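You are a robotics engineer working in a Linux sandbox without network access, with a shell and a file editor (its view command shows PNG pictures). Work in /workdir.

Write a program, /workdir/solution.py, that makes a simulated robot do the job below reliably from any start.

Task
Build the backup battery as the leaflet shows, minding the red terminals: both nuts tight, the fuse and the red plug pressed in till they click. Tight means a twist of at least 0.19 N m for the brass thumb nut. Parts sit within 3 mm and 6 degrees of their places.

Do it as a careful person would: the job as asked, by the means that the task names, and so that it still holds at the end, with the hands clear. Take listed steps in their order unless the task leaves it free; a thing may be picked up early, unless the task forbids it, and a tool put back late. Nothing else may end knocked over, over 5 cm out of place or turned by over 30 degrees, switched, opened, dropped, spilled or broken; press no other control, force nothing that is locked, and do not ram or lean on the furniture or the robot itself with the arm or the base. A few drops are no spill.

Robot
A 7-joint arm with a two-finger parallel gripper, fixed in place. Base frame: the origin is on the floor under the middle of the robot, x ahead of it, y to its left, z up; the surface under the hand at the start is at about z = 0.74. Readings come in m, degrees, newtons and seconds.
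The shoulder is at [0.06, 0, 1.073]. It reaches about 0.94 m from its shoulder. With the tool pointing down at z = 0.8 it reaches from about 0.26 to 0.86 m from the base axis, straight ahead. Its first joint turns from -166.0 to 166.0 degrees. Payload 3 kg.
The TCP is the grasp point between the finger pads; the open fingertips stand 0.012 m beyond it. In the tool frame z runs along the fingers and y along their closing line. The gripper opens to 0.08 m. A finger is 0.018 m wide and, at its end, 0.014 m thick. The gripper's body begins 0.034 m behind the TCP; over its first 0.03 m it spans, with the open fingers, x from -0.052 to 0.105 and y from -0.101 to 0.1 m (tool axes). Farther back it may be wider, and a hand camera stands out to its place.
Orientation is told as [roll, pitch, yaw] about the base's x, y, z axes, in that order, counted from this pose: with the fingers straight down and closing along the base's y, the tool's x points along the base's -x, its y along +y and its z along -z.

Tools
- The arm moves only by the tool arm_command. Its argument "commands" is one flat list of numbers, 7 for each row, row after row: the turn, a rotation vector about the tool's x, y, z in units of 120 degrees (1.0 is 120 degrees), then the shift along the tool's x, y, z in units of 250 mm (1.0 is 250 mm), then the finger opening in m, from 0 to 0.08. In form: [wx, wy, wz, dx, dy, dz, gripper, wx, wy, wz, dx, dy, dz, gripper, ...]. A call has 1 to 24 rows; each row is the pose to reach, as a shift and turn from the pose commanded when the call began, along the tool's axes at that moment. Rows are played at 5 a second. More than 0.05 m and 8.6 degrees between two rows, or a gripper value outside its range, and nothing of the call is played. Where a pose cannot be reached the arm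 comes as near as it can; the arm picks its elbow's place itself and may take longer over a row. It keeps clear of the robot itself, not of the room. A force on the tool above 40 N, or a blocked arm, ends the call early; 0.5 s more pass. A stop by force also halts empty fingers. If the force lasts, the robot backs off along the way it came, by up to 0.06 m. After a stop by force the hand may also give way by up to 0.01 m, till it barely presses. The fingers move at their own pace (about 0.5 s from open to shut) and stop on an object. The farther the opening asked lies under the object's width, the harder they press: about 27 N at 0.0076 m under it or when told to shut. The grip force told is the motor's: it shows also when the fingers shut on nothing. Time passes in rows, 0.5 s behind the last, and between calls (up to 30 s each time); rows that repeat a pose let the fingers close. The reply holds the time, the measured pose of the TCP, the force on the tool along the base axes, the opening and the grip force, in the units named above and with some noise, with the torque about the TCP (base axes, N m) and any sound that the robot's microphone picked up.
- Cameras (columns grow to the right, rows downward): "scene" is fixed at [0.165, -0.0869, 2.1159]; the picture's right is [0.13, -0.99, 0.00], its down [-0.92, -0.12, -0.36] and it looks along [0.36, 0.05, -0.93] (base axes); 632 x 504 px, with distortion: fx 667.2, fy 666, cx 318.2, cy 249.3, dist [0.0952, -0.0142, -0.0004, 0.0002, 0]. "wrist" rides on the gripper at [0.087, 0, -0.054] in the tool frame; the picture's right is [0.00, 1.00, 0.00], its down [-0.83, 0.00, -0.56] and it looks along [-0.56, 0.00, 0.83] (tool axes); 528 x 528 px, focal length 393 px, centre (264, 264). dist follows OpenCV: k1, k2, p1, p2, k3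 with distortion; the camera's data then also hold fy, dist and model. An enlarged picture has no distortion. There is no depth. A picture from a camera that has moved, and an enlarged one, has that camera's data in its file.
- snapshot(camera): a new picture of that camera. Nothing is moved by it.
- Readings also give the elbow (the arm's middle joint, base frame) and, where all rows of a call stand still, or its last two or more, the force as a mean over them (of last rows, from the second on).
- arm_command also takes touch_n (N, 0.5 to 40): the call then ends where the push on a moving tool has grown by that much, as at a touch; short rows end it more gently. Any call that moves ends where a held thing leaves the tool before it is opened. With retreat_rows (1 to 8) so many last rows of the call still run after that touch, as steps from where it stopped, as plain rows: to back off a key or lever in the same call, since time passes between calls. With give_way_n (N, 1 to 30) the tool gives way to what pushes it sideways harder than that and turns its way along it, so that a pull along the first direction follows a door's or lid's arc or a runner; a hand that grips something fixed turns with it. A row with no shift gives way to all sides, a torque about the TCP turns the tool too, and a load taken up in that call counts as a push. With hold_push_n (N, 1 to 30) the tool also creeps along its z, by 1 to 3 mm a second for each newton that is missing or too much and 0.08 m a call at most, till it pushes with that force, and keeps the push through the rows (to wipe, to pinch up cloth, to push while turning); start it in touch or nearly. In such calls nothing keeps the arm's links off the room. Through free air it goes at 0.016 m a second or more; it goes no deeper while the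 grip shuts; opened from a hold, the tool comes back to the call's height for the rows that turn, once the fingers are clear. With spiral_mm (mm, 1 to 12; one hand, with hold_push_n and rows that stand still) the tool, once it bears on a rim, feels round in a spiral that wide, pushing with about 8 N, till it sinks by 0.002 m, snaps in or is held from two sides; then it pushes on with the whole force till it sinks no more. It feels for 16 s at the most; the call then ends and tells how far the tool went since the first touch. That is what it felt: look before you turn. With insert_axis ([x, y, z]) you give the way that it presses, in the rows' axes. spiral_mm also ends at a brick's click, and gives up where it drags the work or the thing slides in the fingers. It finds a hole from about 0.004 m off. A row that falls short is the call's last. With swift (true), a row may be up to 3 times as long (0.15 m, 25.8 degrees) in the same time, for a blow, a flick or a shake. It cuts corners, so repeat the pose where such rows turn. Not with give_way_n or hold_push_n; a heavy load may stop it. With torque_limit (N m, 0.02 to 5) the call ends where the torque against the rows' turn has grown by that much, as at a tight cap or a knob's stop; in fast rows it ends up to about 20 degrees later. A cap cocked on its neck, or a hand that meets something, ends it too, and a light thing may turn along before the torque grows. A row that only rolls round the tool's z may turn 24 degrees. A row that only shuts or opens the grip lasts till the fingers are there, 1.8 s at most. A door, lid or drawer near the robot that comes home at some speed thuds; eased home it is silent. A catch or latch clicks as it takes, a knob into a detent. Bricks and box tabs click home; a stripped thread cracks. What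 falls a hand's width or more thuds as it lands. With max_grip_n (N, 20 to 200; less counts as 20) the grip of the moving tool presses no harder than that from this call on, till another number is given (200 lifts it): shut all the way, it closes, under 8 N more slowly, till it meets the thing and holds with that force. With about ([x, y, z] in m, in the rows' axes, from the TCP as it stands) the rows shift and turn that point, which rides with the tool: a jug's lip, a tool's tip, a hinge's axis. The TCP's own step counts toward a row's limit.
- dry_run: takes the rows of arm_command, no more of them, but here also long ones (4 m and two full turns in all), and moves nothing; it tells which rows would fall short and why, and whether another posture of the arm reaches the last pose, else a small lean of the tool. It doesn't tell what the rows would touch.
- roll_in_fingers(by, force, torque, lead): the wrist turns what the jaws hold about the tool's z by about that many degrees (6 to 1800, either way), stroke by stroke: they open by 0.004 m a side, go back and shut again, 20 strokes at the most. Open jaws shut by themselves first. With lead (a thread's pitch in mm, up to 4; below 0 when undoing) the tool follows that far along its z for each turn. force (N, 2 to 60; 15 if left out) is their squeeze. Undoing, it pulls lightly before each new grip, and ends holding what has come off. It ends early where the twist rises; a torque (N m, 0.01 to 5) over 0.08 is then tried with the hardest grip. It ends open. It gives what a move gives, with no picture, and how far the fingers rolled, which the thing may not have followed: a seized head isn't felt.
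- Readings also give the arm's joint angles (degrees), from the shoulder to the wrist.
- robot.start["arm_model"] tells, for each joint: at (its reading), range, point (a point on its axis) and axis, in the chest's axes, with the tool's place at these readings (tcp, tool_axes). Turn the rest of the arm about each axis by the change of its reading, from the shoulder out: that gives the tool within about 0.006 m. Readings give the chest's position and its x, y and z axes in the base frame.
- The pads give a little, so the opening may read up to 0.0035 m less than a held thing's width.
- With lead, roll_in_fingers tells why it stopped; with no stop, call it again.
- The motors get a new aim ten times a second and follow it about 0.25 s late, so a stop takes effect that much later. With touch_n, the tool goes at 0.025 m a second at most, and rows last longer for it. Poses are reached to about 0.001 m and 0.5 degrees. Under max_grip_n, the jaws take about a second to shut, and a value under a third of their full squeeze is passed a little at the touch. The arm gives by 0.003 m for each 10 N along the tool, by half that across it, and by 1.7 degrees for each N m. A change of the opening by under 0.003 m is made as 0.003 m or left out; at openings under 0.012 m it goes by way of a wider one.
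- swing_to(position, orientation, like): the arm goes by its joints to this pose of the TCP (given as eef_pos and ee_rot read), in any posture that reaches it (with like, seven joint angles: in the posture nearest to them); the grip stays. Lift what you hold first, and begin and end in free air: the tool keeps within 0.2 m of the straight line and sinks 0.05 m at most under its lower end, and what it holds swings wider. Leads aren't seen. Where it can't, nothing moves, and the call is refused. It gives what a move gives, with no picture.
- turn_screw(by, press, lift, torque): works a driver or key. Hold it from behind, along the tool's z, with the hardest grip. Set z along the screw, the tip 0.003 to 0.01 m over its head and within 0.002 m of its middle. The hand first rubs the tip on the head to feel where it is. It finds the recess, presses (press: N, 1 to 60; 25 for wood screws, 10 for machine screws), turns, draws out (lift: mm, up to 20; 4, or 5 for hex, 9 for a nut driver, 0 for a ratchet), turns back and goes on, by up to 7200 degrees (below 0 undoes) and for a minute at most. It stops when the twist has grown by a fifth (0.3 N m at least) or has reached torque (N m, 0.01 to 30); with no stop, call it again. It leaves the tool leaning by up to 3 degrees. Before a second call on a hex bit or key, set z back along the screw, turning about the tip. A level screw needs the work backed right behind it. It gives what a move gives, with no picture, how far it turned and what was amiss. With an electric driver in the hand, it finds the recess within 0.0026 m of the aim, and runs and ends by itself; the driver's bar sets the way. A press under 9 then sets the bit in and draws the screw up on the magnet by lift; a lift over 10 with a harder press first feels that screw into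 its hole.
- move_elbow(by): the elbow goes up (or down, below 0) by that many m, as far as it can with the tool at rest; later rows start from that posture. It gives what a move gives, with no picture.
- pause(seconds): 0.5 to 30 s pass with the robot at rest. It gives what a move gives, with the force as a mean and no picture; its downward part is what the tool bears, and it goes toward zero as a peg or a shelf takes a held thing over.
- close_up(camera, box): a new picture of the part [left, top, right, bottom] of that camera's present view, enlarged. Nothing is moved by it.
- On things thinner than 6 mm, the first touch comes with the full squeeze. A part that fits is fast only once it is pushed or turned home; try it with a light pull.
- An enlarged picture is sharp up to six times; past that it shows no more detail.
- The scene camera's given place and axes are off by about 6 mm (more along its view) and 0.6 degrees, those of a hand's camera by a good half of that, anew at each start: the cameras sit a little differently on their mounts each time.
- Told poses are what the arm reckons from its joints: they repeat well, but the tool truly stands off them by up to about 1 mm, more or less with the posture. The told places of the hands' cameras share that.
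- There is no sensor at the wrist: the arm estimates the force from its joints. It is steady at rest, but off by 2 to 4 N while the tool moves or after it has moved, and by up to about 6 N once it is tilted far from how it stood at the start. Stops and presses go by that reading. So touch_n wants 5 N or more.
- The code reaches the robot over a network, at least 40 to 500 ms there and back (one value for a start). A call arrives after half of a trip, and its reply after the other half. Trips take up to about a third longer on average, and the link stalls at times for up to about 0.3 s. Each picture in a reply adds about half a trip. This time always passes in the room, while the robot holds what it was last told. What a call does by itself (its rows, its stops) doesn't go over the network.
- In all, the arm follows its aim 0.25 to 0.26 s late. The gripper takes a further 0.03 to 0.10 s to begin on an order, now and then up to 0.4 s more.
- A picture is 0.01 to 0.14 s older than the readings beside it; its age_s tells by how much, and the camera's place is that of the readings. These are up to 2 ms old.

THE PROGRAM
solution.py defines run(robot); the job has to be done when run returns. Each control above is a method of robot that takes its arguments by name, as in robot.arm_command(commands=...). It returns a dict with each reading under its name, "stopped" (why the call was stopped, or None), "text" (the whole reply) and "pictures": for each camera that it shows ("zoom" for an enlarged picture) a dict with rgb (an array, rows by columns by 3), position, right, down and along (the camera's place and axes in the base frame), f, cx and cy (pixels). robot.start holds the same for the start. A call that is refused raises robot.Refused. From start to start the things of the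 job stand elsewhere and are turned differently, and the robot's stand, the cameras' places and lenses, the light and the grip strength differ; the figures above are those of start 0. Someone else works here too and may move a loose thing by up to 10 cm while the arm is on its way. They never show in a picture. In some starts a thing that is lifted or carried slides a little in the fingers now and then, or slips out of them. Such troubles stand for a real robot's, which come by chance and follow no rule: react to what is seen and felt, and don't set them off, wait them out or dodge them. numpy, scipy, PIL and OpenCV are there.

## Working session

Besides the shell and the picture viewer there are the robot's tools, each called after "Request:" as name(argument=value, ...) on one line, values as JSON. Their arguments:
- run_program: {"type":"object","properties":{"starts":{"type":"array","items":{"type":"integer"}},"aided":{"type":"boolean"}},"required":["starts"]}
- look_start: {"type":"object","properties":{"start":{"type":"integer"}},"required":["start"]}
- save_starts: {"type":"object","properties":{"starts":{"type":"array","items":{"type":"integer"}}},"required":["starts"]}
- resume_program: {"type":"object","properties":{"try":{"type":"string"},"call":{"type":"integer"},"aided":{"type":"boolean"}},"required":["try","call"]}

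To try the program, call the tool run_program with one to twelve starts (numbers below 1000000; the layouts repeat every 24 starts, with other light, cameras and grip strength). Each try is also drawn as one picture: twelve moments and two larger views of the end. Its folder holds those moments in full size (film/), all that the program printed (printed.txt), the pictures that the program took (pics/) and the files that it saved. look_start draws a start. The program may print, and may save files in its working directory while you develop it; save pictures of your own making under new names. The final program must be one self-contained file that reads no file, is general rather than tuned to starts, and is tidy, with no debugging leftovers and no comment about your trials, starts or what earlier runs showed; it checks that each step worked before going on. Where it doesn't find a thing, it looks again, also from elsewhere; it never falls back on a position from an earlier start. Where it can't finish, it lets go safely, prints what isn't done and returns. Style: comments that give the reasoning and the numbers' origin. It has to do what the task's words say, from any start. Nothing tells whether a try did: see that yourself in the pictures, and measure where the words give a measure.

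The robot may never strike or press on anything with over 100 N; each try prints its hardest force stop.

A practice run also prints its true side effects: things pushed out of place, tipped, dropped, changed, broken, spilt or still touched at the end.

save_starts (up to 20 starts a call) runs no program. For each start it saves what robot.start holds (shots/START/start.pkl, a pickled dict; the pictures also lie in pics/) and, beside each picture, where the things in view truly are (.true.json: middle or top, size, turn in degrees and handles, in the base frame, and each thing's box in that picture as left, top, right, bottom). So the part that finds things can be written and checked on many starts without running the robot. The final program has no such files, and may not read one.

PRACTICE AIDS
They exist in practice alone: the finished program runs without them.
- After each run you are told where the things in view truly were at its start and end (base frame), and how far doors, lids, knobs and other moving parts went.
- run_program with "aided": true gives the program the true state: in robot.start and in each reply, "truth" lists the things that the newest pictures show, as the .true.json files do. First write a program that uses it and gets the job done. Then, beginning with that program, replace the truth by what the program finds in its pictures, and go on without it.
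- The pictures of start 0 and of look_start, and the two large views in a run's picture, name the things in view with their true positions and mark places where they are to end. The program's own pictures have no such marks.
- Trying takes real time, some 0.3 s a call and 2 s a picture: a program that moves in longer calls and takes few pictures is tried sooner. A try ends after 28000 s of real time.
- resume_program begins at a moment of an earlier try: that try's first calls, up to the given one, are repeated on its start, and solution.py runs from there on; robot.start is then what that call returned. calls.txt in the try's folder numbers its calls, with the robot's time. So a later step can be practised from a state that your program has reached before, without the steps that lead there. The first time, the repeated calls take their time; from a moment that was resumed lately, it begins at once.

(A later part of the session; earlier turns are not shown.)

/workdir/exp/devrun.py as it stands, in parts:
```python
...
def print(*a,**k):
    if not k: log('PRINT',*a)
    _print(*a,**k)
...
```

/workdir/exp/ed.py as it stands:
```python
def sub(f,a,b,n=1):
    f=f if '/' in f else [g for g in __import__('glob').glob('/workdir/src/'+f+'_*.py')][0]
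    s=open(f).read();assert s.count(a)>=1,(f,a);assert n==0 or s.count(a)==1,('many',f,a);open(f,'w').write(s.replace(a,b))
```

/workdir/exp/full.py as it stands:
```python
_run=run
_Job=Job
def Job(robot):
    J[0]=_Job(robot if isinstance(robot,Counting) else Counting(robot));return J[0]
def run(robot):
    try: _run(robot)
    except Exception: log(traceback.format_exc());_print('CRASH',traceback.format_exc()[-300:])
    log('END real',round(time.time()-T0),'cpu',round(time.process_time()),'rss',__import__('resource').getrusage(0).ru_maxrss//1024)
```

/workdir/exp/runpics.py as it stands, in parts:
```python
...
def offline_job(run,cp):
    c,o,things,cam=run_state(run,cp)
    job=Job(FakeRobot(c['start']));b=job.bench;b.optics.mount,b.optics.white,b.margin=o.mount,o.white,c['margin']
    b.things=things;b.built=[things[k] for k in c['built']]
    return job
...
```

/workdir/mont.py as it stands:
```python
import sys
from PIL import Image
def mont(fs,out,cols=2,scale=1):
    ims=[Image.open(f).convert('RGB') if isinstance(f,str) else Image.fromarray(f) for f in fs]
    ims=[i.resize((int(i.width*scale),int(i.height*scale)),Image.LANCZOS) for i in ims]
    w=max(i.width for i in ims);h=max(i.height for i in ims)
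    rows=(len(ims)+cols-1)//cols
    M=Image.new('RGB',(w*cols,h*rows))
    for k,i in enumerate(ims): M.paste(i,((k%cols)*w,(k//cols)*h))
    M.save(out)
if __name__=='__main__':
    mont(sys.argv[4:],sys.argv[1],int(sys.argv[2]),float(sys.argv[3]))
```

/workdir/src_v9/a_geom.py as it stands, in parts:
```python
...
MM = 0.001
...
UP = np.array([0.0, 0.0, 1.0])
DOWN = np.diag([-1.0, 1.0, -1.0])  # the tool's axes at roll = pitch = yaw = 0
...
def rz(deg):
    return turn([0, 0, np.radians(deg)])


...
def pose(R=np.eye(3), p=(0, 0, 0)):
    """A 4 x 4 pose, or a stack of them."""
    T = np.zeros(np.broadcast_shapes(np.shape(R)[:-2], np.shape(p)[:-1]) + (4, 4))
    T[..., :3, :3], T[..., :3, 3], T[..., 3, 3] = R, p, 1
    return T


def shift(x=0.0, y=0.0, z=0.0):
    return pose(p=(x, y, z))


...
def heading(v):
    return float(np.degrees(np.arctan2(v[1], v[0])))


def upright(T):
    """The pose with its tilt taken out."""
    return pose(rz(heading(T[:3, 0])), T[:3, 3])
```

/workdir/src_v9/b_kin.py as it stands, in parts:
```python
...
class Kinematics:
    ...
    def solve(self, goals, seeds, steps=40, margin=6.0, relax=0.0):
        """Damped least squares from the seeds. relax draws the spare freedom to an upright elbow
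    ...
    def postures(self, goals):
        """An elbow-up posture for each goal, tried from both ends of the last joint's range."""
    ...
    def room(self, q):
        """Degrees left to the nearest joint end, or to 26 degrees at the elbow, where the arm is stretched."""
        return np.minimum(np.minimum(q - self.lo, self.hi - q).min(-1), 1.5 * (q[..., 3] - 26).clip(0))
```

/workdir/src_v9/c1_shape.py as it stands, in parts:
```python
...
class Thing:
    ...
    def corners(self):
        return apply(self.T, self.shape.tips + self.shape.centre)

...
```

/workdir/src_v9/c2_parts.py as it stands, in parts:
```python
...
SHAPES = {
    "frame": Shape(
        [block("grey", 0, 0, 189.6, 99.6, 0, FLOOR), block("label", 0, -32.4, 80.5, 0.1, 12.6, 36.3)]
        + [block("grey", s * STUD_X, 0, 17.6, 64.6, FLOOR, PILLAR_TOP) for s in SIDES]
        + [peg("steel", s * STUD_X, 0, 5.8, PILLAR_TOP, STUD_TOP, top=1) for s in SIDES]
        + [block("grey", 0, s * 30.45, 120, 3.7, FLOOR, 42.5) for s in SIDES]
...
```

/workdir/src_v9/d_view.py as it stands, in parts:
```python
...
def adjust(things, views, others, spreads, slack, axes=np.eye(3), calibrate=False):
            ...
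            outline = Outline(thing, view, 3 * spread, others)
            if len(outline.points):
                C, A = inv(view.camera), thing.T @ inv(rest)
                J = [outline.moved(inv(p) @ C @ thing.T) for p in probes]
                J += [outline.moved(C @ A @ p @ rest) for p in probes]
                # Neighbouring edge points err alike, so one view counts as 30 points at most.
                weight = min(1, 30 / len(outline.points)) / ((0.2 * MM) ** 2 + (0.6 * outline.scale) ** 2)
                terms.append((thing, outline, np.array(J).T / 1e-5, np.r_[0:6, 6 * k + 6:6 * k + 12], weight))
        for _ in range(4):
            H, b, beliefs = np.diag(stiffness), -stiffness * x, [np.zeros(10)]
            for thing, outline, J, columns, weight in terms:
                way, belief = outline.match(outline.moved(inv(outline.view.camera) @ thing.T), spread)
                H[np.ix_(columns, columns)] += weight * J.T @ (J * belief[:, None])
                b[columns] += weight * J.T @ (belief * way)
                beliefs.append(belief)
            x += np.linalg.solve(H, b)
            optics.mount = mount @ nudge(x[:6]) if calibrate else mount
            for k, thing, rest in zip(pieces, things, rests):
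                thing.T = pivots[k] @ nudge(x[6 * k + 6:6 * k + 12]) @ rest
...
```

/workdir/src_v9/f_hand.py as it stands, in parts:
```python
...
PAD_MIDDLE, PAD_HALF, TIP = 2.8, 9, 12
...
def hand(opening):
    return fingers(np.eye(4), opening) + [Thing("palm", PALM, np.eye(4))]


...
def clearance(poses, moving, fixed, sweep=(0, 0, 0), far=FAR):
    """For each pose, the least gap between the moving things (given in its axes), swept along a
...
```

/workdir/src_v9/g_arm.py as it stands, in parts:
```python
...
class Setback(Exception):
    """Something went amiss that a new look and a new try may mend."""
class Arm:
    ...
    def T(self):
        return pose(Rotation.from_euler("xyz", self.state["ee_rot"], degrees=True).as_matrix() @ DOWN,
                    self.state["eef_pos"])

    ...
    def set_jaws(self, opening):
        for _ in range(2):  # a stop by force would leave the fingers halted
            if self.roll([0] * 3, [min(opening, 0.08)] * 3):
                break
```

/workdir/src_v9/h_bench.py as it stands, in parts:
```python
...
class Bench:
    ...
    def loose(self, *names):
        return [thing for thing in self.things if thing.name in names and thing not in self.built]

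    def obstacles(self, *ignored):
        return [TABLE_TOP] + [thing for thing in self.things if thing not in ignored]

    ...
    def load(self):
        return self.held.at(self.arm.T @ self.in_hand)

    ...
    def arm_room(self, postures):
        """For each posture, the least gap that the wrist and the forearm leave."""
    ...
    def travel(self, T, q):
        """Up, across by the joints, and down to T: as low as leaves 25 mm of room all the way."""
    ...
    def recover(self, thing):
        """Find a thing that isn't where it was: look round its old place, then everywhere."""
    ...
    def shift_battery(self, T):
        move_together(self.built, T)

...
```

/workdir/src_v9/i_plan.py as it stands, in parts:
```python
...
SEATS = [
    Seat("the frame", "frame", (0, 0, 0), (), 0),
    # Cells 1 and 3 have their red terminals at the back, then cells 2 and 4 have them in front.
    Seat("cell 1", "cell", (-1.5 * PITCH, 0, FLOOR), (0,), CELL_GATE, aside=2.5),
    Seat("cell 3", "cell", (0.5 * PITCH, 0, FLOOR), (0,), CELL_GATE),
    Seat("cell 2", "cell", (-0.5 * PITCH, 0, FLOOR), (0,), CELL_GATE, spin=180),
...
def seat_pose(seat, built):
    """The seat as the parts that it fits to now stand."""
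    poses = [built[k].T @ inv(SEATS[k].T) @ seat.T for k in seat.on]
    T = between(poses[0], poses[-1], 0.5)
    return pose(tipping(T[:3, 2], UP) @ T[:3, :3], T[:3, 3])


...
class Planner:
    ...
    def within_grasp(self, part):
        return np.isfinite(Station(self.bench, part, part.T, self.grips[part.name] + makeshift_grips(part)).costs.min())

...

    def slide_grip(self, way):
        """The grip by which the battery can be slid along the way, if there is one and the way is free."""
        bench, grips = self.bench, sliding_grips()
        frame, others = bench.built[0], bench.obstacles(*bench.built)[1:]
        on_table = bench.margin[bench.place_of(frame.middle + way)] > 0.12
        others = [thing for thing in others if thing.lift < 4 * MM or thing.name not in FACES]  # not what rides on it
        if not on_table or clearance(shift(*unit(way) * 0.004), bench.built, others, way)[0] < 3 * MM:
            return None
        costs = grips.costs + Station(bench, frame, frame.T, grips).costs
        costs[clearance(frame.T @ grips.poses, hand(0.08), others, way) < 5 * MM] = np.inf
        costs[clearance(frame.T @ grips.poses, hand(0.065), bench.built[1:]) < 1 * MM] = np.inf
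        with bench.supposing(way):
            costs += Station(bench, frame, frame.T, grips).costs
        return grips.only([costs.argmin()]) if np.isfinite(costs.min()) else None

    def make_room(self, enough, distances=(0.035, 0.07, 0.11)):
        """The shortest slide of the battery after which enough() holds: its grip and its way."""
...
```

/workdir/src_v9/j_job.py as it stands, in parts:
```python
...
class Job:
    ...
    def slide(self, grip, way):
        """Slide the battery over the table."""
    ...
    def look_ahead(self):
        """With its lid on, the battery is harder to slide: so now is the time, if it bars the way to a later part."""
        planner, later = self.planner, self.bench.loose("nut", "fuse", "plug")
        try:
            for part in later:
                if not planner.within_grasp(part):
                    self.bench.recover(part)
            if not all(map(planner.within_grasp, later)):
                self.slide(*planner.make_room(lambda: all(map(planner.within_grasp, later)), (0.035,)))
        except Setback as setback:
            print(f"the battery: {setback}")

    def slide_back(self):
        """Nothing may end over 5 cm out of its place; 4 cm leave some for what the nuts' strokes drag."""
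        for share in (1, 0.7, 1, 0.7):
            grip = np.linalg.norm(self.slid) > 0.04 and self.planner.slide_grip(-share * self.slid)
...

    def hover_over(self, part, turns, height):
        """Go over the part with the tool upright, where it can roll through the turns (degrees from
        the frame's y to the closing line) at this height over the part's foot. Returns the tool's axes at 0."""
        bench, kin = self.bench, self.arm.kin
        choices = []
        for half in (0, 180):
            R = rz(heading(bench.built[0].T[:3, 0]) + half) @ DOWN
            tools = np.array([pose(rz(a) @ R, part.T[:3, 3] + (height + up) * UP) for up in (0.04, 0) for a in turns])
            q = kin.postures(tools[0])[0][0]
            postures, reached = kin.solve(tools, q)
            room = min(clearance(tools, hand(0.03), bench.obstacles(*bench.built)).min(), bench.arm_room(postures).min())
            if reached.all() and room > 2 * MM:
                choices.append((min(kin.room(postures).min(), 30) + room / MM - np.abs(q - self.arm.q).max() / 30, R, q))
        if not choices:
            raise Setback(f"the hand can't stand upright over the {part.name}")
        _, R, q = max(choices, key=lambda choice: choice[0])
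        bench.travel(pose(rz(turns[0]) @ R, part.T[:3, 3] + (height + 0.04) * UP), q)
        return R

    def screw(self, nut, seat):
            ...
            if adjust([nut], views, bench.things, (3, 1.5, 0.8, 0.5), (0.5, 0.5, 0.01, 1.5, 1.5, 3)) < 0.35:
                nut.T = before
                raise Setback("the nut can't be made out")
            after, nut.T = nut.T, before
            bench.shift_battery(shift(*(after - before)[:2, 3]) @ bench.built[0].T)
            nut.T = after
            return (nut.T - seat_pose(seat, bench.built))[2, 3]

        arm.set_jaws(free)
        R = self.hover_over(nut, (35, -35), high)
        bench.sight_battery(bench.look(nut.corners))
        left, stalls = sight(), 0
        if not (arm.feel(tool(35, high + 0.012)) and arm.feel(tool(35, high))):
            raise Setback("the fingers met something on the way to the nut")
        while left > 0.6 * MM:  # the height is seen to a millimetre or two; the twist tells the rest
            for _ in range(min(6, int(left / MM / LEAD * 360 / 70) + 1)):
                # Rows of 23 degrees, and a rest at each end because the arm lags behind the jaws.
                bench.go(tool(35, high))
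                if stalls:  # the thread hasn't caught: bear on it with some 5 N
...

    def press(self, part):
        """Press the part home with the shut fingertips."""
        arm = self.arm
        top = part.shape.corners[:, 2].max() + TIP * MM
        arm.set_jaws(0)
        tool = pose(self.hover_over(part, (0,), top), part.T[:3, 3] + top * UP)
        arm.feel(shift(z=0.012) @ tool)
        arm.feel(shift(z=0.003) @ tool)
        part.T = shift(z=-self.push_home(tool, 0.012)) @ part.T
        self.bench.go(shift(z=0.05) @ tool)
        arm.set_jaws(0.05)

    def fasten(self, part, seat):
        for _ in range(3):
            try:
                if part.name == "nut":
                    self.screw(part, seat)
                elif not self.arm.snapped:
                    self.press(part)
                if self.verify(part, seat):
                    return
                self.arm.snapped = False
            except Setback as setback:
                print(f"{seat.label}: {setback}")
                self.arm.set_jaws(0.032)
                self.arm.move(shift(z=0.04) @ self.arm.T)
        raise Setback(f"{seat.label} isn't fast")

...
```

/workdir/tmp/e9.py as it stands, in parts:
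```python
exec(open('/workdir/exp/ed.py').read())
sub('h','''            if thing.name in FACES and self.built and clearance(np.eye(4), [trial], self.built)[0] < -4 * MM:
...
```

```bash
cd /workdir; cat src/b_kin.py src/f_hand.py src/g_arm.py; cat exp/runpics.py exp/plansim.py exp/plansim_main.py
```

```text
# ---------------------------------------------------------------- arm kinematics

class Kinematics:
    """The arm as robot.start["arm_model"] gives it; works on batches of postures (degrees)."""

    def __init__(self, start):
        model = start["arm_model"]
        chest = pose(np.array(start["chest axes"], float).T, start["chest position"])
        self.at = np.array(model["at"], float)
        self.lo, self.hi = np.array(model["range"], float).T
        self.points = apply(chest, model["point"])
        self.axes = unit(np.array(model["axis"], float) @ chest[:3, :3].T)
        axes = Rotation.from_matrix(np.array(model["tool_axes"], float).T).as_matrix()
        self.tool = chest @ pose(axes, model["tcp"])
        self.cross = np.array([np.cross(np.eye(3), a) for a in self.axes])

    def forward(self, q):
        """Tool poses, and each joint's point and axis."""
        q = np.radians(np.atleast_2d(q) - self.at)
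        n = len(q)
        R, t = np.tile(np.eye(3), (n, 1, 1)), np.zeros((n, 3))
        points, axes = np.empty((n, 7, 3)), np.empty((n, 7, 3))
        for j in range(7):
            points[:, j] = R @ self.points[j] + t
            axes[:, j] = R @ self.axes[j]
            K, a = self.cross[j], q[:, j, None, None]
            R = R @ (np.eye(3) + np.sin(a) * K + (1 - np.cos(a)) * (K @ K))
            t = points[:, j] - R @ self.points[j]
        T = np.tile(np.eye(4), (n, 1, 1))
        T[:, :3, :3] = R @ self.tool[:3, :3]
        T[:, :3, 3] = R @ self.tool[:3, 3] + t
        return T, points, axes

    def solve(self, goals, seeds, steps=40, margin=6.0, relax=0.0):
        """Damped least squares from the seeds. relax draws the spare freedom to an upright elbow
        and away from the joints' ends. Returns the postures and which of them reach."""
        goals = np.asarray(goals).reshape(-1, 4, 4)
        q = np.array(np.broadcast_to(seeds, (len(goals), 7)), float)
        lo, hi = self.lo + margin, self.hi - margin
        for k in range(steps + 1):
            T, points, axes = self.forward(q)
            dp = goals[:, :3, 3] - T[:, :3, 3]
            dw = Rotation.from_matrix(goals[:, :3, :3] @ T[:, :3, :3].transpose(0, 2, 1)).as_rotvec()
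            if k == steps:
                break
            error = np.concatenate([dp, 0.3 * dw], 1)
            error *= np.minimum(1, 0.15 / (np.linalg.norm(error, axis=1, keepdims=True) + 1e-9))
            J = np.concatenate([np.cross(axes, T[:, None, :3, 3] - points), 0.3 * axes], 2).transpose(0, 2, 1)
            wish = np.zeros_like(q)
            if relax and k < steps - 6:
                wish = np.clip(lo + 25 - q, 0, None) - np.clip(q - hi + 25, 0, None)
                wish[:, 2] -= 0.3 * q[:, 2]
                wish = np.radians(wish) * relax
            rest = error - (J @ wish[..., None])[..., 0]
            Jt = J.transpose(0, 2, 1)
            step = wish + (Jt @ np.linalg.solve(J @ Jt + 2e-4 * np.eye(6), rest[..., None]))[..., 0]
            q = np.clip(q + np.degrees(step), lo, hi)
        return q, (np.linalg.norm(dp, axis=1) < 0.001) & (np.linalg.norm(dw, axis=1) < 0.006)

    def postures(self, goals):
        """An elbow-up posture for each goal, tried from both ends of the last joint's range."""
        goals = np.asarray(goals).reshape(-1, 4, 4)
        wrists = goals[:, :3, 3] - 0.2 * goals[:, :3, 2]
        seeds = np.tile([0.0, 15, 0, 110, 0, 60, 0], (len(goals), 1))
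        seeds[:, 0] = np.degrees(np.arctan2(wrists[:, 1], wrists[:, 0] - self.points[0, 0]))
        seeds[:, 6] = -45
        T = self.forward(seeds)[0]
        local = T[:, :3, :3].transpose(0, 2, 1) @ goals[:, :3, :3]
        roll = np.degrees(np.arctan2(local[:, 1, 0] - local[:, 0, 1], local[:, 0, 0] + local[:, 1, 1]))
        seeds[:, 6] = np.clip(-45 + roll, self.lo[6] + 10, self.hi[6] - 10)
        return self.solve(goals, seeds, relax=0.3)

    def room(self, q):
        """Degrees left to the nearest joint end, or to 26 degrees at the elbow, where the arm is stretched."""
        return np.minimum(np.minimum(q - self.lo, self.hi - q).min(-1), 1.5 * (q[..., 3] - 26).clip(0))



# ---------------------------------------------------------------- the hand and its clearance
# In mm and in the tool's axes, from the robot's description and from pictures of the hand.

PAD_MIDDLE, PAD_HALF, TIP = 2.8, 9, 12
FINGER = Shape([block("black", 0, 7.25, 18, 14.5, -6.5, TIP), block("white", 0, 18.5, 21, 16, -34.5, -23.5),
                block("white", 0, -4.5, 21, 9, -20, 0).moved(pose(rx(32), (0, 15.5 * MM, -6.5 * MM)))])
PALM = Shape([block("white", 0, 0, 41, 202, -52, -34.5), block("white", 0, 0, 50, 204, -80, -52),
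              block("white", 0, 0, 64, 204, -127, -80), block("black", -36, 0, 32, 36, -85, -46),
              block("black", 0, 0, 26, 26, -13, 13).moved(pose(ry(-34), (0.093, 0, -0.067))),  # the camera
              block("black", 0, 0, 64, 22, -7, 7).moved(pose(ry(-21), (0.054, 0, -0.085))),  # its strut
              block("white", 0, -45, 64, 92, -158, -112), peg("white", 0, 0, 98, -292, -112)])  # the last joint
# The wrist and the forearm, from the middle of the sixth joint: y is its axis, z the next or the last one's.
WRIST = Shape([block("white", -44, -5, 88, 100, -70, 50), peg("white", 0, 0, 96, -128, 55).moved(pose(rx(90)))])
FOREARM = Shape([block("white", 0, 82, 72, 56, -200, 0), peg("white", 0, 0, 112, -400, -160)])
TABLE_TOP = Thing("table", Shape([block("table", 0, 0, 3000, 3000, -100, 0)]), shift(z=TABLE))
FAR = 30 * MM  # clearances are told up to this


def fingers(T, opening):
    return [Thing("finger", FINGER, T @ pose(rz(a)) @ shift(y=opening / 2)) for a in (0, 180)]


def hand(opening):
    return fingers(np.eye(4), opening) + [Thing("palm", PALM, np.eye(4))]


def placed_boxes(boxes, T):
    boxes = boxes @ np.swapaxes(T[..., None, :3, :3], -1, -2)
    boxes[..., 0, :] += T[..., None, :3, 3]
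    return boxes


def boxes_of(things):
    return np.concatenate([placed_boxes(thing.shape.boxes, thing.T) for thing in things])


def clearance(poses, moving, fixed, sweep=(0, 0, 0), far=FAR):
    """For each pose, the least gap between the moving things (given in its axes), swept along a
    line, and the fixed ones. Two boxes and a sweep are apart along a normal of two of their edges."""
    poses = np.reshape(poses, (-1, 4, 4))
    sweep = np.broadcast_to(sweep, (len(poses), 3)) / 2
    moving, fixed = boxes_of(moving), boxes_of(fixed)
    first, second = np.triu_indices(7, 1)
    result = np.full(len(poses), far)
    for start in range(0, len(poses), 200):
        a, s = placed_boxes(moving, poses[start:start + 200]), sweep[start:start + 200]
        a[:, :, 0] += s[:, None]
        reach_a, reach_b = np.abs(a[:, :, 1:]).sum(2) + np.abs(s)[:, None] + far, np.abs(fixed[:, 1:]).sum(1)
        around = ((fixed[:, 0] - reach_b < (a[:, :, 0] + reach_a).max((0, 1)))
                  & (fixed[:, 0] + reach_b > (a[:, :, 0] - reach_a).min((0, 1)))).all(1)
        b, reach_b = fixed[around], reach_b[around]
        i, j, k = np.nonzero((np.abs(a[:, :, None, 0] - b[:, 0]) < reach_a[:, :, None] + reach_b).all(-1))
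        edges = np.concatenate([a[i, j, 1:], b[k, 1:], s[i, None]], 1)
        normals = np.cross(edges[:, first], edges[:, second])
        length = np.linalg.norm(normals, axis=2)
        gaps = np.abs(normals @ (a[i, j, 0] - b[k, 0])[..., None])[..., 0]
        gaps -= np.abs(normals @ edges.transpose(0, 2, 1)).sum(2)
        np.minimum.at(result, start + i, np.where(length > 1e-10, gaps / (length + 1e-20), -1).max(1))
    return result


# ---------------------------------------------------------------- grips
# For each part, the pairs of faces that the pads can take: the turn about the part's z from its y
# to the closing line, the width, the faces' breadth, their lower and upper ends, the heights to
# aim at (all mm), and a cost for the less handy pairs.

FACES = {
    "cell": [(0, 56, 27, 0, 87, (76, 55), 0), (90, 27, 56, 0, 87, (76, 50), 1)],
    "divider": [(0, 16, 2.6, 77, 100, (90,), 0), (90, 2.6, 16, 60, 100, (90,), 1), (0, 55, 2.6, 0, 75, (62,), 2)],
    "link": [(90, 14, 14, 5, 25, (16, 18), 0), (0, 14, 14, 5, 25, (16,), 0), (90, 44.6, 14, 0, 3.9, (4,), 4)],
    "lid": [(90, 12, 46, 17, 40, (31,), 0), (0, 48, 12, 17, 40, (31,), 0.3), (0, 70, 40, 0, 16, (8,), 3)],
    "nut": [(a, 25, 12, 4, 17, (10,), 0) for a in (0, 45, 90, 135)],
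    "fuse": [(0, 29, 9, 11, 31, (22,), 0), (90, 9, 27, 11, 31, (23,), 0.3)],
    "plug": [(0, 30, 7, 17, 36.5, (27,), 0), (90, 7, 28, 17, 36.5, (28,), 0.3)],
}


class Grips:
    """Tool poses in a part's axes, with the width between the pads and a cost."""

    MAKESHIFT = 8  # from this cost on a grip may turn the part, and only serves to move it about the table

    def __init__(self, poses, widths, costs):
        self.poses, self.widths, self.costs = np.reshape(poses, (-1, 4, 4)), np.array(widths), np.array(costs, float)

    def only(self, which):
        return Grips(self.poses[which], self.widths[which], self.costs[which])

    def __add__(self, other):
        return Grips(*(np.concatenate([a, b]) for a, b in zip(vars(self).values(), vars(other).values())))


def grips_on(name):
    """All round each pair of faces in steps of 6 degrees, with the pads on the middle or off it."""
    pad = np.array([(x, 0, z + PAD_MIDDLE) for x in np.linspace(-8.5, 8.5, 18) for z in np.linspace(-8.5, 8.5, 18)])
    part, grips = [Thing(name, SHAPES[name], np.eye(4))], Grips([], [], [])
    for spin, width, breadth, low, high, heights, extra in FACES[name]:
        full = min(breadth, 2 * PAD_HALF) * min(high - low, 2 * PAD_HALF)
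        poses, costs = [], []
        for flip, lean, height in itertools.product((0, 180), range(-180, 180, 6), heights):
            R, side = ry(lean) @ rz(flip) @ DOWN, np.sign(lean)
            offsets = [(back, 0) for back in (0, 3, 6)]
            if name == "link" and abs(lean) < 20:  # their seats are close to the studs
                offsets += itertools.product((0, 3, 6), (-4, 4))
            if breadth < 3:  # for a plate that lies flat the fingers go right down to the table
                offsets += [(0, side * (PAD_HALF * np.abs(R[0]).sum() - breadth / 2 + 0.6))] * (36 < abs(lean) < 100)
            elif breadth < 15 and 20 < abs(lean) < 160:  # the part lies low, and the tool leans over it
                offsets += [(0, side * aside) for aside in (4, 7, 9.5)]
            for back, aside in offsets:
                p = np.array([aside, 0, height]) - R[:, 2] * (PAD_MIDDLE + back)
                x, _, z = (pad @ R.T + p).T
                share = min(1, ((np.abs(x) < breadth / 2) & (z > low) & (z < high)).sum() / full)
                if share > (0.02 if breadth < 3 and aside else 0.22):
                    poses.append(pose(rz(spin)) @ pose(R, p * MM))
                    costs.append(1.5 * (1 - share) + 0.05 * (back + abs(aside)) + 0.02 * abs(heights[0] - height))
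        free = clearance(poses, hand((width + 4) * MM), part, far=2 * MM) > 1 * MM
        grips += Grips(np.array(poses)[free], [width * MM] * free.sum(), np.array(costs)[free] + extra)
    return grips


def sliding_grips():
    """Grips to slide the battery by, in the frame's axes: on a pillar from its outer side, the lower the better."""
    poses, costs = [], []
    for height, end, flip, lean in itertools.product((60, 85, 105, 115), (0, 180), (0, 180), range(0, 81, 5)):
        R = ry(lean) @ rz(flip) @ DOWN
        poses.append(pose(rz(end)) @ pose(R, (np.array([STUD_X + 1, 0, height]) - R[:, 2] * PAD_MIDDLE) * MM))
        costs.append(height / 60)
    return Grips(poses, [74 * MM] * len(poses), costs)  # wider than the pillar, so that the open jaws pass the lid


def makeshift_grips(part):
    """Level grips from all sides and all along the part as it lies, wherever two spots of it face each other."""
    points, centre, poses, widths, costs = part.surface, apply(part.T, part.shape.mass_centre), [], [], []
    square = heading(part.T[:3, np.abs(part.T[2, :3]).argmin()])
    for yaw in square + np.arange(0, 180, 15):
        along, across, height = ((points - centre) @ rz(yaw)).T
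        for place in np.arange(-0.084, 0.09, 0.012):
            window = np.abs(along - place) < (PAD_HALF + 1) * MM
            if not along.min() + 4 * MM < place < along.max() - 4 * MM or not window.any():
                continue
            top = height[window].max()
            level = height > top - 20 * MM
            window &= level
            low, high = across[window].min(), across[window].max()
            near, far = (np.c_[along, height][window & (np.abs(across - side) < 1 * MM)] for side in (low, high))
            askew = KDTree(near).query(far)[0].min() / (high - low + 2 * MM)
            # A part that goes on widening past the pads' rims is a wedge, and would squirt out.
            flare = np.ptp(across[level & (np.abs(along - place) < (PAD_HALF + 6) * MM)]) - (high - low)
            if high - low > 0.072 or askew > 0.35 or flare > 3 * MM:  # about what the pads' friction holds
                continue
            # Pinched between two level edges, a part that isn't flat tends to roll out.
            rolling = max(np.ptp(near[:, 1]), np.ptp(far[:, 1])) < 3 * MM < 0.5 * np.ptp(height[window])
            for flip, lean in itertools.product((0, 180), range(-45, 61, 15)):
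                R = rz(yaw + flip) @ ry(lean) @ DOWN
                pad = centre + rz(yaw) @ (place, (low + high) / 2, top - 10 * MM)
                pad[2] = max(pad[2], TABLE + part.lift + (PAD_HALF * np.abs(R[2]).sum() + 1.2) * MM)
                poses.append(inv(part.T) @ pose(R, pad - R[:, 2] * PAD_MIDDLE * MM))
                widths.append(np.ceil((high - low) / (2 * MM)) * 2 * MM)
                costs.append(Grips.MAKESHIFT + 10 * askew + 4 * rolling + abs(place) / 0.015)
    grips = Grips(poses, widths, costs)
    grips.costs += 3 * sum(alike(grips.poses, tried) for tried in part.tried)
    return grips


def shoving_grips(part, way, rng, count=600):
    """Poses drawn by chance from which the shut fingertips come down 3 mm to move the part along the way:
    onto the table just behind it, or onto the part itself, which clings to them better than to the table."""
    spots = apply(part.T, rng.choice(part.shape.patches[0], count)) - way * rng.uniform(0, 8 * MM, (count, 1))
    spots[:, 2] = TABLE + 0.3
    rims = [part.shape.cast(apply(inv(part.T), spots + 3 * MM * rz(angle)[:, 0]), np.tile(-part.T[2, :3], (count, 1)))
            for angle in (0, 120, 240)]
    drops, faces = np.minimum([rim[0] for rim in rims], 0.3), rims[0][2]
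    spots[:, 2] += 3 * MM - drops.min(0)
    # On the part they have to stay 3 mm off its edges, and to push within the pads' friction angle.
    slant = np.degrees(np.arccos((part.shape.normals[faces] @ part.T[:3, :3].T @ unit(UP - 0.5 * way)).clip(-1, 1)))
    usable = (drops.min(0) == 0.3) | (np.ptp(drops, axis=0) < 4 * MM) & (drops.max(0) < 0.3) & (slant < 40)
    leans = np.radians(rng.uniform((-30, -45, 0), (30, 65, 0), (count, 3)))
    R = turn(rng.uniform(-np.pi, np.pi, (count, 1)) * UP) @ turn(leans) @ DOWN
    corners = R @ np.array(list(itertools.product((-PAD_HALF, PAD_HALF), (-14.5, 14.5), [TIP]))).T * MM
    lowest = corners[np.arange(count), :, corners[:, 2].argmin(1)]
    off_middle = np.abs((spots - apply(part.T, part.shape.mass_centre)) @ np.cross(UP, way)) / part.shape.radius
    costs = 6 * off_middle + (spots[:, 2] - TABLE) / 0.03  # high up, a push may topple it
    return Grips(inv(part.T) @ pose(R, spots - lowest), np.zeros(count), costs).only(usable)


# ---------------------------------------------------------------- moving the arm

class Setback(Exception):
    """Something went amiss that a new look and a new try may mend."""


class Arm:
    GUARD = 10  # N: clear of the 2 to 6 N by which the force is misjudged in motion

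    def __init__(self, robot):
        self.robot, self.state, self.kin = robot, robot.start, Kinematics(robot.start)
        self.aim, self.asked = self.T, min(self.opening, 0.08)  # the pose and the opening last commanded
        self.tip = np.zeros(3)  # the point, in the tool's axes, whose place matters most
        self.snapped = False  # whether a catch has been heard to snap
        self.bumps = 0  # how often the robot has stopped at its own force limit

    @property
    def T(self):
        return pose(Rotation.from_euler("xyz", self.state["ee_rot"], degrees=True).as_matrix() @ DOWN,
                    self.state["eef_pos"])

    @property
    def q(self):
        return np.array(self.state["joint angles"], float)

    @property
    def opening(self):
        return float(self.state["opening"])

    def call(self, control, aim, **arguments):
        """Work one of the robot's controls. Tells whether it ran through without a stop."""
        try:
            self.state = getattr(self.robot, control)(**arguments)
        except self.robot.Refused as refusal:
            raise Setback(f"{control} was refused: {refusal}") from None
        self.aim = self.T if self.state["stopped"] else aim
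        self.bumps += "its limit" in str(self.state["stopped"])
        self.snapped |= any(word in str(self.state.get("heard")) for word in ("snap", "click"))
        return not self.state["stopped"]

    def play(self, origin, poses, jaws=None, **options):
        """One row for each pose, with an opening if given; origin stands for the pose last commanded."""
        jaws = [self.asked] * len(poses) if jaws is None else jaws
        for first in range(0, len(poses), 24):
            local, openings = inv(origin) @ np.array(poses[first:first + 24]), jaws[first:first + 24]
            rows = np.column_stack([np.degrees(rotvec_of(local[:, :3, :3])) / 120, local[:, :3, 3] / 0.25, openings])
            origin, self.asked = origin @ local[-1], openings[-1]
            if not self.call("arm_command", origin, commands=rows.ravel().tolist(), **options):
                return False
        return True

    def roll(self, angles, jaws=None, **options):
        """Rows that only turn about the tool's z, by these angles from where it is."""
        return self.play(self.aim, [self.aim @ pose(rz(angle)) for angle in angles], jaws, **options)

    def move(self, *goals, step=0.03, **options):
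        """Straight from goal to goal, at step (m) a row. The arm stays up to 1 mm off its aim, partly
        by chance and partly for good, so each move takes out 0.6 of what the last one left at the tip."""
        distance, angle = gap(self.aim, self.T)
        origin = self.T
        if distance < 3 * MM and angle < 0.6:
            origin = shift(*0.6 * (apply(self.T, self.tip) - apply(self.aim, self.tip))) @ self.aim
        poses = [origin]
        for goal in goals:
            start = poses[-1]
            distance, angle = gap(start, goal)
            n = int(max(distance / step, angle / 7)) + 1
            poses += [between(start, goal, (k + 1) / n) for k in range(n)]
        return self.play(origin, poses[1:], **options)

    def feel(self, *goals, force=GUARD):
        """Like move, but slowly, and ending at a touch."""
        return self.move(*goals, step=0.01, touch_n=force)

    def swing(self, T, q):
        """Go by the joints to posture q; where the robot declines, lead the tool the same way by rows."""
        angles = Rotation.from_matrix(T[:3, :3] @ DOWN).as_euler("xyz", degrees=True)
        try:
            return self.call("swing_to", T, position=T[:3, 3].tolist(), orientation=angles.tolist(), like=q.tolist())
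        except Setback:
            return self.move(*self.kin.forward(np.linspace(self.q, q, 12))[0][1:-1], T) and gap(self.T, T)[0] < 0.01

    def set_jaws(self, opening):
        for _ in range(2):  # a stop by force would leave the fingers halted
            if self.roll([0] * 3, [min(opening, 0.08)] * 3):
                break
import json
from PIL import Image
def getpic(path):
    p=json.load(open(path.replace('.png','.json')));p['rgb']=np.array(Image.open(path).convert('RGB'));return p
def run_state(run,cp):
    c=pickle.load(open(f'/workdir/runs/{run}/cp_{cp}.pkl','rb'))
    o=Optics();o.mount,o.white=c['mount'],c['white']
    things=[Thing(n,SHAPES.get(n) or Shape([block("table",0,29,s[0]/MM,60,0,305)]),T) for n,T,s,v in c['things']]
    st=c['start'];T0=pose(Rotation.from_euler("xyz",st["ee_rot"],degrees=True).as_matrix()@DOWN,st["eef_pos"])
    cam=inv(T0)@View(st['pictures']['wrist'],o).told
    return c,o,things,cam
def runview(run,name,o,cam,opening):
    v=View(getpic(f'/workdir/runs/{run}/pics/{name}.png'),o);T=v.told@inv(cam);v.cover=fingers(T,opening);return v,T
def six(D): return f'{D[:3,3]*1e3}mm {np.degrees(rotvec_of(D[:3,:3]))}deg'
class FakeRobot:
    Refused=RuntimeError
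    def __init__(s,start): s.start=start
def offline_job(run,cp):
    c,o,things,cam=run_state(run,cp)
    job=Job(FakeRobot(c['start']));b=job.bench;b.optics.mount,b.optics.white,b.margin=o.mount,o.white,c['margin']
    b.things=things;b.built=[things[k] for k in c['built']]
    return job
def callpics(run):
    """call number -> picture name"""
    calls=[l.split() for l in open(f'/workdir/runs/{run}/calls.txt')]
    shots=[int(c[0]) for c in calls if c and c[-1] in('snapshot','close_up')]
    fs=sorted(glob.glob(f'/workdir/runs/{run}/pics/*.png'),key=lambda f:int(os.path.basename(f).split('_')[0]))
    fs=[os.path.basename(f)[:-4] for f in fs if 'scene' not in f]
    return dict(zip(shots[::-1],fs[::-1]))
exec(open('/workdir/exp/load.py').read());exec(open('/workdir/exp/runpics.py').read());exec(open('/workdir/exp/dev.py').read())
def sim_job(S):
    c=pickle.load(open(f'/workdir/tmp/cp_{S}.pkl' if S!='0' else '/workdir/runs/026_start0/cp_0.pkl','rb'));job=Job(FakeRobot(c['start']));b=job.bench;b.margin=c['margin']
    b.things=[Thing(n,SHAPES.get(n) or Shape([block("table",0,29,s[0]/MM,60,0,305)]),T) for n,T,s,v in c['things']];b.built=b.named('frame')
    b.travel=lambda T,q:None
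    return job
def sim_place(job,seat):
    b=job.bench;out=''
    if seat.name=='lid':
        later=b.loose('nut','fuse','plug');P=job.planner
        if not all(map(P.within_grasp,later)):
            try: g,way=P.make_room(lambda:all(map(P.within_grasp,later)),(0.035,));b.shift_battery(shift(*way)@b.built[0].T);job.slid+=way;out+=f' AHEAD {(way*1e3).round()}'
            except Setback: out+=' noahead'
    for k in range(8):
        parts=[p for p in b.named(seat.name) if p not in b.built]
        try:
            r=job.planner.plan(parts,seat)
            if not r:
                r=job.planner.clearing(parts,seat)
                if r: out+=' CLEAR '+r[0].name
            if not r and job.planner.seat_open(parts[0],seat):
                t=time.time();push=job.planner.shoving(parts)
                if push:
                    p,g,way=push;out+=f' SHOVE {(way*1e3).round()} lean{angle_between((p.T@g.poses[0])[:3,2],-UP):.0f} {time.time()-t:.0f}s';p.T=shift(*way)@p.T;continue
            if not r:
                t=time.time();g,way=job.planner.make_room(lambda:job.planner.workable(parts,seat) and job.planner.plan(parts,seat));b.shift_battery(shift(*way)@b.built[0].T);job.slid+=way
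                out+=f' SLIDE {(way*1e3).round()} z{g.poses[0][2,3]*1e3:.0f} lean{angle_between(g.poses[0][:3,2],-UP):.0f} {time.time()-t:.0f}s';continue
            part,g,st=r
        except Setback as e: out+=f' !!{e} {[p.middle.round(2) for p in parts]}';break
        A=part.T@g.poses[0];B=st.T@g.poses[0]
        out+=' %.0f>%.0f'%(angle_between(A[:3,2],-UP),angle_between(B[:3,2],-UP))
        part.T=st.T
        if st.rest is not st: out+=('slot' if st.in_holder else 'tip')+'%.0f'%gap(st.T,st.rest.T)[1];part.T=st.rest.T
        if g.costs[0]>=8: out+='M'
        if not st.seat: out+='[%.0f]'%angle_between(part.T[:3,2],UP)
        out+='S' if st.seat and st.seat is not seat else 'H' if not st.seat and part.lift>.01 else ''
        if st.seat and seat.name=='fuse' and st.stop: out+='(loose)'
        if st.stop>seat.stop: out+='(drop %.0f)'%(st.stop*1e3)
        if st.seat is seat: break
    else: out+=' !!loop'
    part=part if not '!!' in out else parts[0]
    part.T=nearest_twin(seat.name,seat_pose(seat,b.built),part.T);b.built.append(part)
    try:
        if seat.name=='nut': job.hover_over(part,(35,-35),20*MM)
        elif seat.stop: job.hover_over(part,(0,),45*MM)
    except Setback as e: out+=f' !!{e}'
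    if np.linalg.norm(job.slid)>.04:
        if job.planner.slide_grip(-job.slid): b.shift_battery(shift(*-job.slid)@b.built[0].T);job.slid*=0;out+=' BACK'
        else: out+=' !!noback'
    return out
exec(open('/workdir/exp/plansim.py').read())
for S in sys.argv[1:]:
    job=sim_job(S);t=time.time()
    print(S,' |'.join(seat.name[0]+sim_place(job,seat) for seat in SEATS[1:]),'%.0fs'%(time.time()-t),flush=True)
```

```bash
cd /workdir; cat exp/load.py; cat exp/ed.py; ls runs/037_start12/*.pkl; cat > tmp/h1.py <<'E'
exec(open('/workdir/exp/load.py').read());exec(open('/workdir/exp/runpics.py').read())
job=offline_job('037_start12',12);b=job.bench;kin=job.arm.kin
seat=SEATS[13];T=seat_pose(seat,b.built);print(T[:3,3],np.hypot(*T[:2,3]))
high=20*MM
for half in (0,180):
    R=rz(heading(b.built[0].T[:3,0])+half)@DOWN
    for up in (0.04,0.02,0):
        tools=np.array([pose(rz(a)@R,T[:3,3]+(high+up)*UP) for a in (35,0,-35)])
        q,r=kin.postures(tools)
        print(half,up,r,q[:,3].round(),kin.room(q).round(),(clearance(tools,hand(0.03),b.obstacles(*b.built))*1e3).round(),(b.arm_room(q)*1e3).round())
E
python3 tmp/h1.py; grep -v "^ *$" runs/037_start12/log.txt | tail -20
```

```text
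import glob,pickle,sys,os,time
sys.path.insert(0,'/workdir')
from mont import mont
def source(): return ''.join(open(f).read() for f in sorted(glob.glob('/workdir/src/*.py')))
for _f in sorted(glob.glob('/workdir/src/*.py')): exec(compile(open(_f).read(),_f,'exec'))
np.set_printoptions(precision=3,suppress=True,linewidth=160)
def sub(f,a,b,n=1):
    f=f if '/' in f else [g for g in __import__('glob').glob('/workdir/src/'+f+'_*.py')][0]
    s=open(f).read();assert s.count(a)>=1,(f,a);assert n==0 or s.count(a)==1,('many',f,a);open(f,'w').write(s.replace(a,b))
runs/037_start12/cp_0.pkl
runs/037_start12/cp_1.pkl
runs/037_start12/cp_10.pkl
runs/037_start12/cp_11.pkl
runs/037_start12/cp_12.pkl
runs/037_start12/cp_2.pkl
runs/037_start12/cp_3.pkl
runs/037_start12/cp_4.pkl
runs/037_start12/cp_5.pkl
runs/037_start12/cp_6.pkl
runs/037_start12/cp_7.pkl
runs/037_start12/cp_8.pkl
runs/037_start12/cp_9.pkl
[0.592 0.628 0.884] 0.8624781217735144
0 0.04 [False False False] [47. 48. 47.] [31. 33. 32.] [30. 30. 30.] [30. 30. 30.]
0 0.02 [False False False] [41. 45. 45.] [22. 28. 29.] [30. 30. 30.] [30. 30. 30.]
0 0 [False False False] [43. 44. 44.] [25. 27. 27.] [30. 30. 30.] [30. 30. 30.]
180 0.04 [False False False] [38. 40. 45.] [ 7. 21. 29.] [30. 30. 30.] [30. 30. 30.]
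180 0.02 [False False False] [45. 45. 45.] [ 7. 28. 29.] [30. 30. 30.] [30. 30. 30.]
180 0 [False False False] [19. 21. 21.] [0. 0. 0.] [30. 30. 30.] [30. 30. 30.]
[ 639  926.1] VERIFY the left nut True 0.79 0.90
[ 639  926.1] checkpoint 12 real 1351
[ 639  926.1] plan the right nut at [0.46 0.29 0.75] w 25.0 tcp [-1.83  0.   18.61] lean 12>12 seat cost 0.6 0.8s
[ 645  938.0]   inspect [0.7  0.79] [-0.22 -0.17 -0.  ]mm [0. 0. 0.]deg lift -0.0 tilt 0
[ 655  951.5]   load 0.74 [ 0.79 -0.47 -0.77]mm [ 0.11 -0.24  0.01]deg g 0.0236 30.6
[ 660  960.4]   load 0.79 [1.33 0.07 0.14]mm [-0.14  0.04  0.14]deg g 0.0236 30.6
[ 660  960.4]   battery 0.75 [-0.45 -0.17  0.89]mm [ 0.04 -0.18  0.61]deg
[ 663  963.0]   load 0.78 [ 0.21 -0.06  0.38]mm [-0.08  0.05 -0.01]deg g 0.0236 30.5
[ 663  963.0]   battery 0.72 [0.15 0.1  0.26]mm [0.02 0.01 0.08]deg
[ 674  973.0]   load 0.77 [-0.59  0.27 -0.18]mm [ 0.22  0.15 -0.06]deg g 0.0236 31.1
[ 679  977.8]   battery 0.74 [ 0.16 -0.13 -0.28]mm [-0.01  0.08 -0.06]deg
[ 679  977.8]   sits [-1.    1.24  5.44]mm [-0.18  0.03  0.  ]deg
[ 679  977.8] VERIFY the right nut True 0.76 0.90
[ 680  980.0] PRINT the right nut: the hand can't stand upright over the nut
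[ 683  983.7] PRINT the right nut: the hand can't stand upright over the nut
[ 686  987.6] PRINT the right nut: the hand can't stand upright over the nut
[ 688  989.0]    ! arm_command None F [-0.3, 1.0, -0.1] g 0.0328 None ['out of reach, approached as far as the arm can: row 1 (row 1: the arm is stretched; short by 0.006 m and 0.0 degrees)']
[ 688  989.9] PRINT Given up: the right nut isn't fast.
[ 689  991.0] PRINT Not done: the right nut, the fuse, the plug.
[ 689  991.0] END real 1427 cpu 109 rss 426
```

```bash
cd /workdir
cat > tmp/e10.py <<'E'
exec(open('/workdir/exp/ed.py').read())
sub('j','''    def hover_over(self, part, turns, height):
        """Go over the part with the tool upright, where it can roll through the turns (degrees from
        the frame's y to the closing line) at this height over the part's foot. Returns the tool's axes at 0."""
        bench, kin = self.bench, self.arm.kin
        choices = []
        for half in (0, 180):
            R = rz(heading(bench.built[0].T[:3, 0]) + half) @ DOWN
            tools = np.array([pose(rz(a) @ R, part.T[:3, 3] + (height + up) * UP) for up in (0.04, 0) for a in turns])
            q = kin.postures(tools[0])[0][0]
            postures, reached = kin.solve(tools, q)
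            room = min(clearance(tools, hand(0.03), bench.obstacles(*bench.built)).min(), bench.arm_room(postures).min())
            if reached.all() and room > 2 * MM:
                choices.append((min(kin.room(postures).min(), 30) + room / MM - np.abs(q - self.arm.q).max() / 30, R, q))
        if not choices:
            raise Setback(f"the hand can't stand upright over the {part.name}")
        _, R, q = max(choices, key=lambda choice: choice[0])
        bench.travel(pose(rz(turns[0]) @ R, part.T[:3, 3] + (height + 0.04) * UP), q)
        return R
''','''    def hover_over(self, seat, opening):
        """Go over the seat with the tool upright. Returns the tool's axes where it closes along the frame's y."""
        planner = self.planner
        if not planner.stance(seat):
            self.slide(*planner.make_room(lambda: planner.stance(seat)))
            raise Setback("the battery had to be slid for the hand to stand upright")
        R, tool, posture = planner.stance(seat)
        self.arm.set_jaws(opening)
        self.bench.travel(tool, posture)
        return R
''')
sub('j','''        arm.set_jaws(free)
        R = self.hover_over(nut, (35, -35), high)
''','''        R = self.hover_over(seat, free)
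''')
sub('j','''    def press(self, part):
        """Press the part home with the shut fingertips."""
        arm = self.arm
        top = part.shape.corners[:, 2].max() + TIP * MM
        arm.set_jaws(0)
        tool = pose(self.hover_over(part, (0,), top), part.T[:3, 3] + top * UP)
''','''    def press(self, part, seat):
        """Press the part home with the shut fingertips."""
        arm = self.arm
        R = self.hover_over(seat, 0)
        tool = pose(R, part.T[:3, 3] + (part.shape.corners[:, 2].max() + TIP * MM) * UP)
''')
sub('j','''        for _ in range(3):
            try:
                if part.name == "nut":''','''        for _ in range(4):
            try:
                if part.name == "nut":''')
sub('j','self.press(part)','self.press(part, seat)')
sub('j','''        """With its lid on, the battery is harder to slide: so now is the time, if it bars the way to a later part."""
        planner, later = self.planner, self.bench.loose("nut", "fuse", "plug")
        try:
            for part in later:
                if not planner.within_grasp(part):
                    self.bench.recover(part)
            if not all(map(planner.within_grasp, later)):
                self.slide(*planner.make_room(lambda: all(map(planner.within_grasp, later)), (0.035,)))
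''','''        """With its lid on, the battery is harder to slide: so now is the time, if it bars the way
        to a later part, or stands too far off for the upright hand."""
        planner, later = self.planner, self.bench.loose("nut", "fuse", "plug")

        def enough():
            return all(map(planner.within_grasp, later)) and all(planner.stance(seat) for seat in SEATS if seat.stop)

        try:
            for part in later:
                if not planner.within_grasp(part):
                    self.bench.recover(part)
            if not enough():
                self.slide(*planner.make_room(enough, (0.035,)))
''')
sub('i','''    def slide_grip(self, way):
''','''    def stance(self, seat):
        """How the upright tool can work on the seat's part: on a nut it has to roll by 35 degrees either way.
        Returns its axes at no roll, and the pose and the posture to begin from, 4 cm up; empty if it can't."""
        bench, kin, choices = self.bench, self.bench.arm.kin, [(-np.inf,)]
        turns, height = ((35, -35), 8 * MM) if seat.name == "nut" else ((0,), SHAPES[seat.name].corners[:, 2].max())
        place = (bench.built[0].T @ seat.T)[:3, 3] + (height + TIP * MM) * UP
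        for half in (0, 180):
            R = rz(heading(bench.built[0].T[:3, 0]) + half) @ DOWN
            tools = np.array([pose(rz(a) @ R, place + up * UP) for up in (seat.stop + 0.04, 0) for a in turns])
            q = kin.postures(tools[0])[0][0]
            postures, reached = kin.solve(tools, q)
            room = min(clearance(tools, hand(0.03), bench.obstacles(*bench.built)).min(), bench.arm_room(postures).min())
            if reached.all() and room > 2 * MM:
                merit = min(kin.room(postures).min(), 30) + room / MM - np.abs(q - bench.arm.q).max() / 30
                choices.append((merit, R, tools[0], q))
        return max(choices, key=lambda choice: choice[0])[1:]

    def slide_grip(self, way):
''')
E
python3 tmp/e10.py
python3 - <<'E'
s=open('/workdir/exp/plansim.py').read()
s=s.replace("""        if not all(map(P.within_grasp,later)):
            try: g,way=P.make_room(lambda:all(map(P.within_grasp,later)),(0.035,))""","""        enough=lambda:all(map(P.within_grasp,later)) and all(P.stance(s) for s in SEATS if s.stop)
        if not enough():
            try: g,way=P.make_room(enough,(0.035,))""")
s=s.replace("""        if seat.name=='nut': job.hover_over(part,(35,-35),20*MM)
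        elif seat.stop: job.hover_over(part,(0,),45*MM)
""","""        if seat.stop and not job.planner.stance(seat):
            g,way=job.planner.make_room(lambda:job.planner.stance(seat));b.shift_battery(shift(*way)@b.built[0].T);job.slid+=way;out+=f' STANCESLIDE {(way*1e3).round()}'
""")
open('/workdir/exp/plansim.py','w').write(s)
E
for s in 12 13 14 15 16 17; do cp runs/037_start$s/cp_0.pkl tmp/cp_$s.pkl; done
grep -n "hover_over\|press" exp/hooks.py exp/full.py exp/devrun.py exp/chaos.py
(OMP_NUM_THREADS=1 python3 exp/plansim_main.py 12 14 16 > tmp/p1.txt 2>&1 & OMP_NUM_THREADS=1 python3 exp/plansim_main.py 13 15 17 > tmp/p2.txt 2>&1; wait); cat tmp/p1.txt tmp/p2.txt
```

```text
exp/devrun.py:3:np.set_printoptions(precision=2,suppress=True,linewidth=170)
12 c 18>18 |c 6>6 |c 6>6 |c 18>18 |d 0>0 |d 0>0 |d 6>6 |l 12>12 |l 12>12 |l 12>12 |l AHEAD [-24. -26.   0.] 29>29[28] 16>12 |n 0>0 |n 0>0 |f 15>15M[90]H 66>24 |p 8>0[108] 30>70slot8[0] 6>6 51s
14 c 18>18 |c 6>6 |c 6>6[0] 6>6 |c 0>0[0] 18>18 |d 0>0 |d 0>0 |d 0>0 |l 11>12 |l 12>12 |l 30>30 |l 0>5M[28] 16>12 |n 0>0 |n 2>6 |f 3>6[90]H 66>24 |p 24>68slot16[0] 6>6 46s
16 c 18>18 |c 6>6 |c 6>6 |c 18>18 |d 0>0 |d 0>0 |d 0>0 |l 12>12 |l 12>12 |l 12>12 |l 15>12 |n 0>0 |n 10>12 |f 48>42 |p 30>70slot8[0] 6>6 25s
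13 c 18>18 |c 6>6 |c 6>6 |c 18>18 |d 1>0 |d 1>0 |d 1>0 |l 12>12 |l 12>12 |l 12>12 |l 32>32[28] 16>12 |n 0>0 |n 1>6 |f 12>12[90]H 60>30 |p 30>70slot8[0] 6>6 37s
15 c 18>18 |c 6>6 |c 6>6 |c 12>12 |d 0>0 |d 0>0 |d 0>0 |l 12>12 |l 12>12 |l 13>12 |l 24>26[28] 16>12 |n 0>0 |n 24>54 |f 12>78 |p 30>70slot8[0] 6>6 27s
17 c 18>18 |c 6>6 |c 6>6 |c 12>12[0] 18>18 |d 1>0 |d 1>0 |d 1>0 |l 12>12 |l 12>12 |l 12>12 |l 18>12 |n 0>0 |n 0>0 |f 6>6[90] 12>78 |p 0>0[108] 30>78 32s
```

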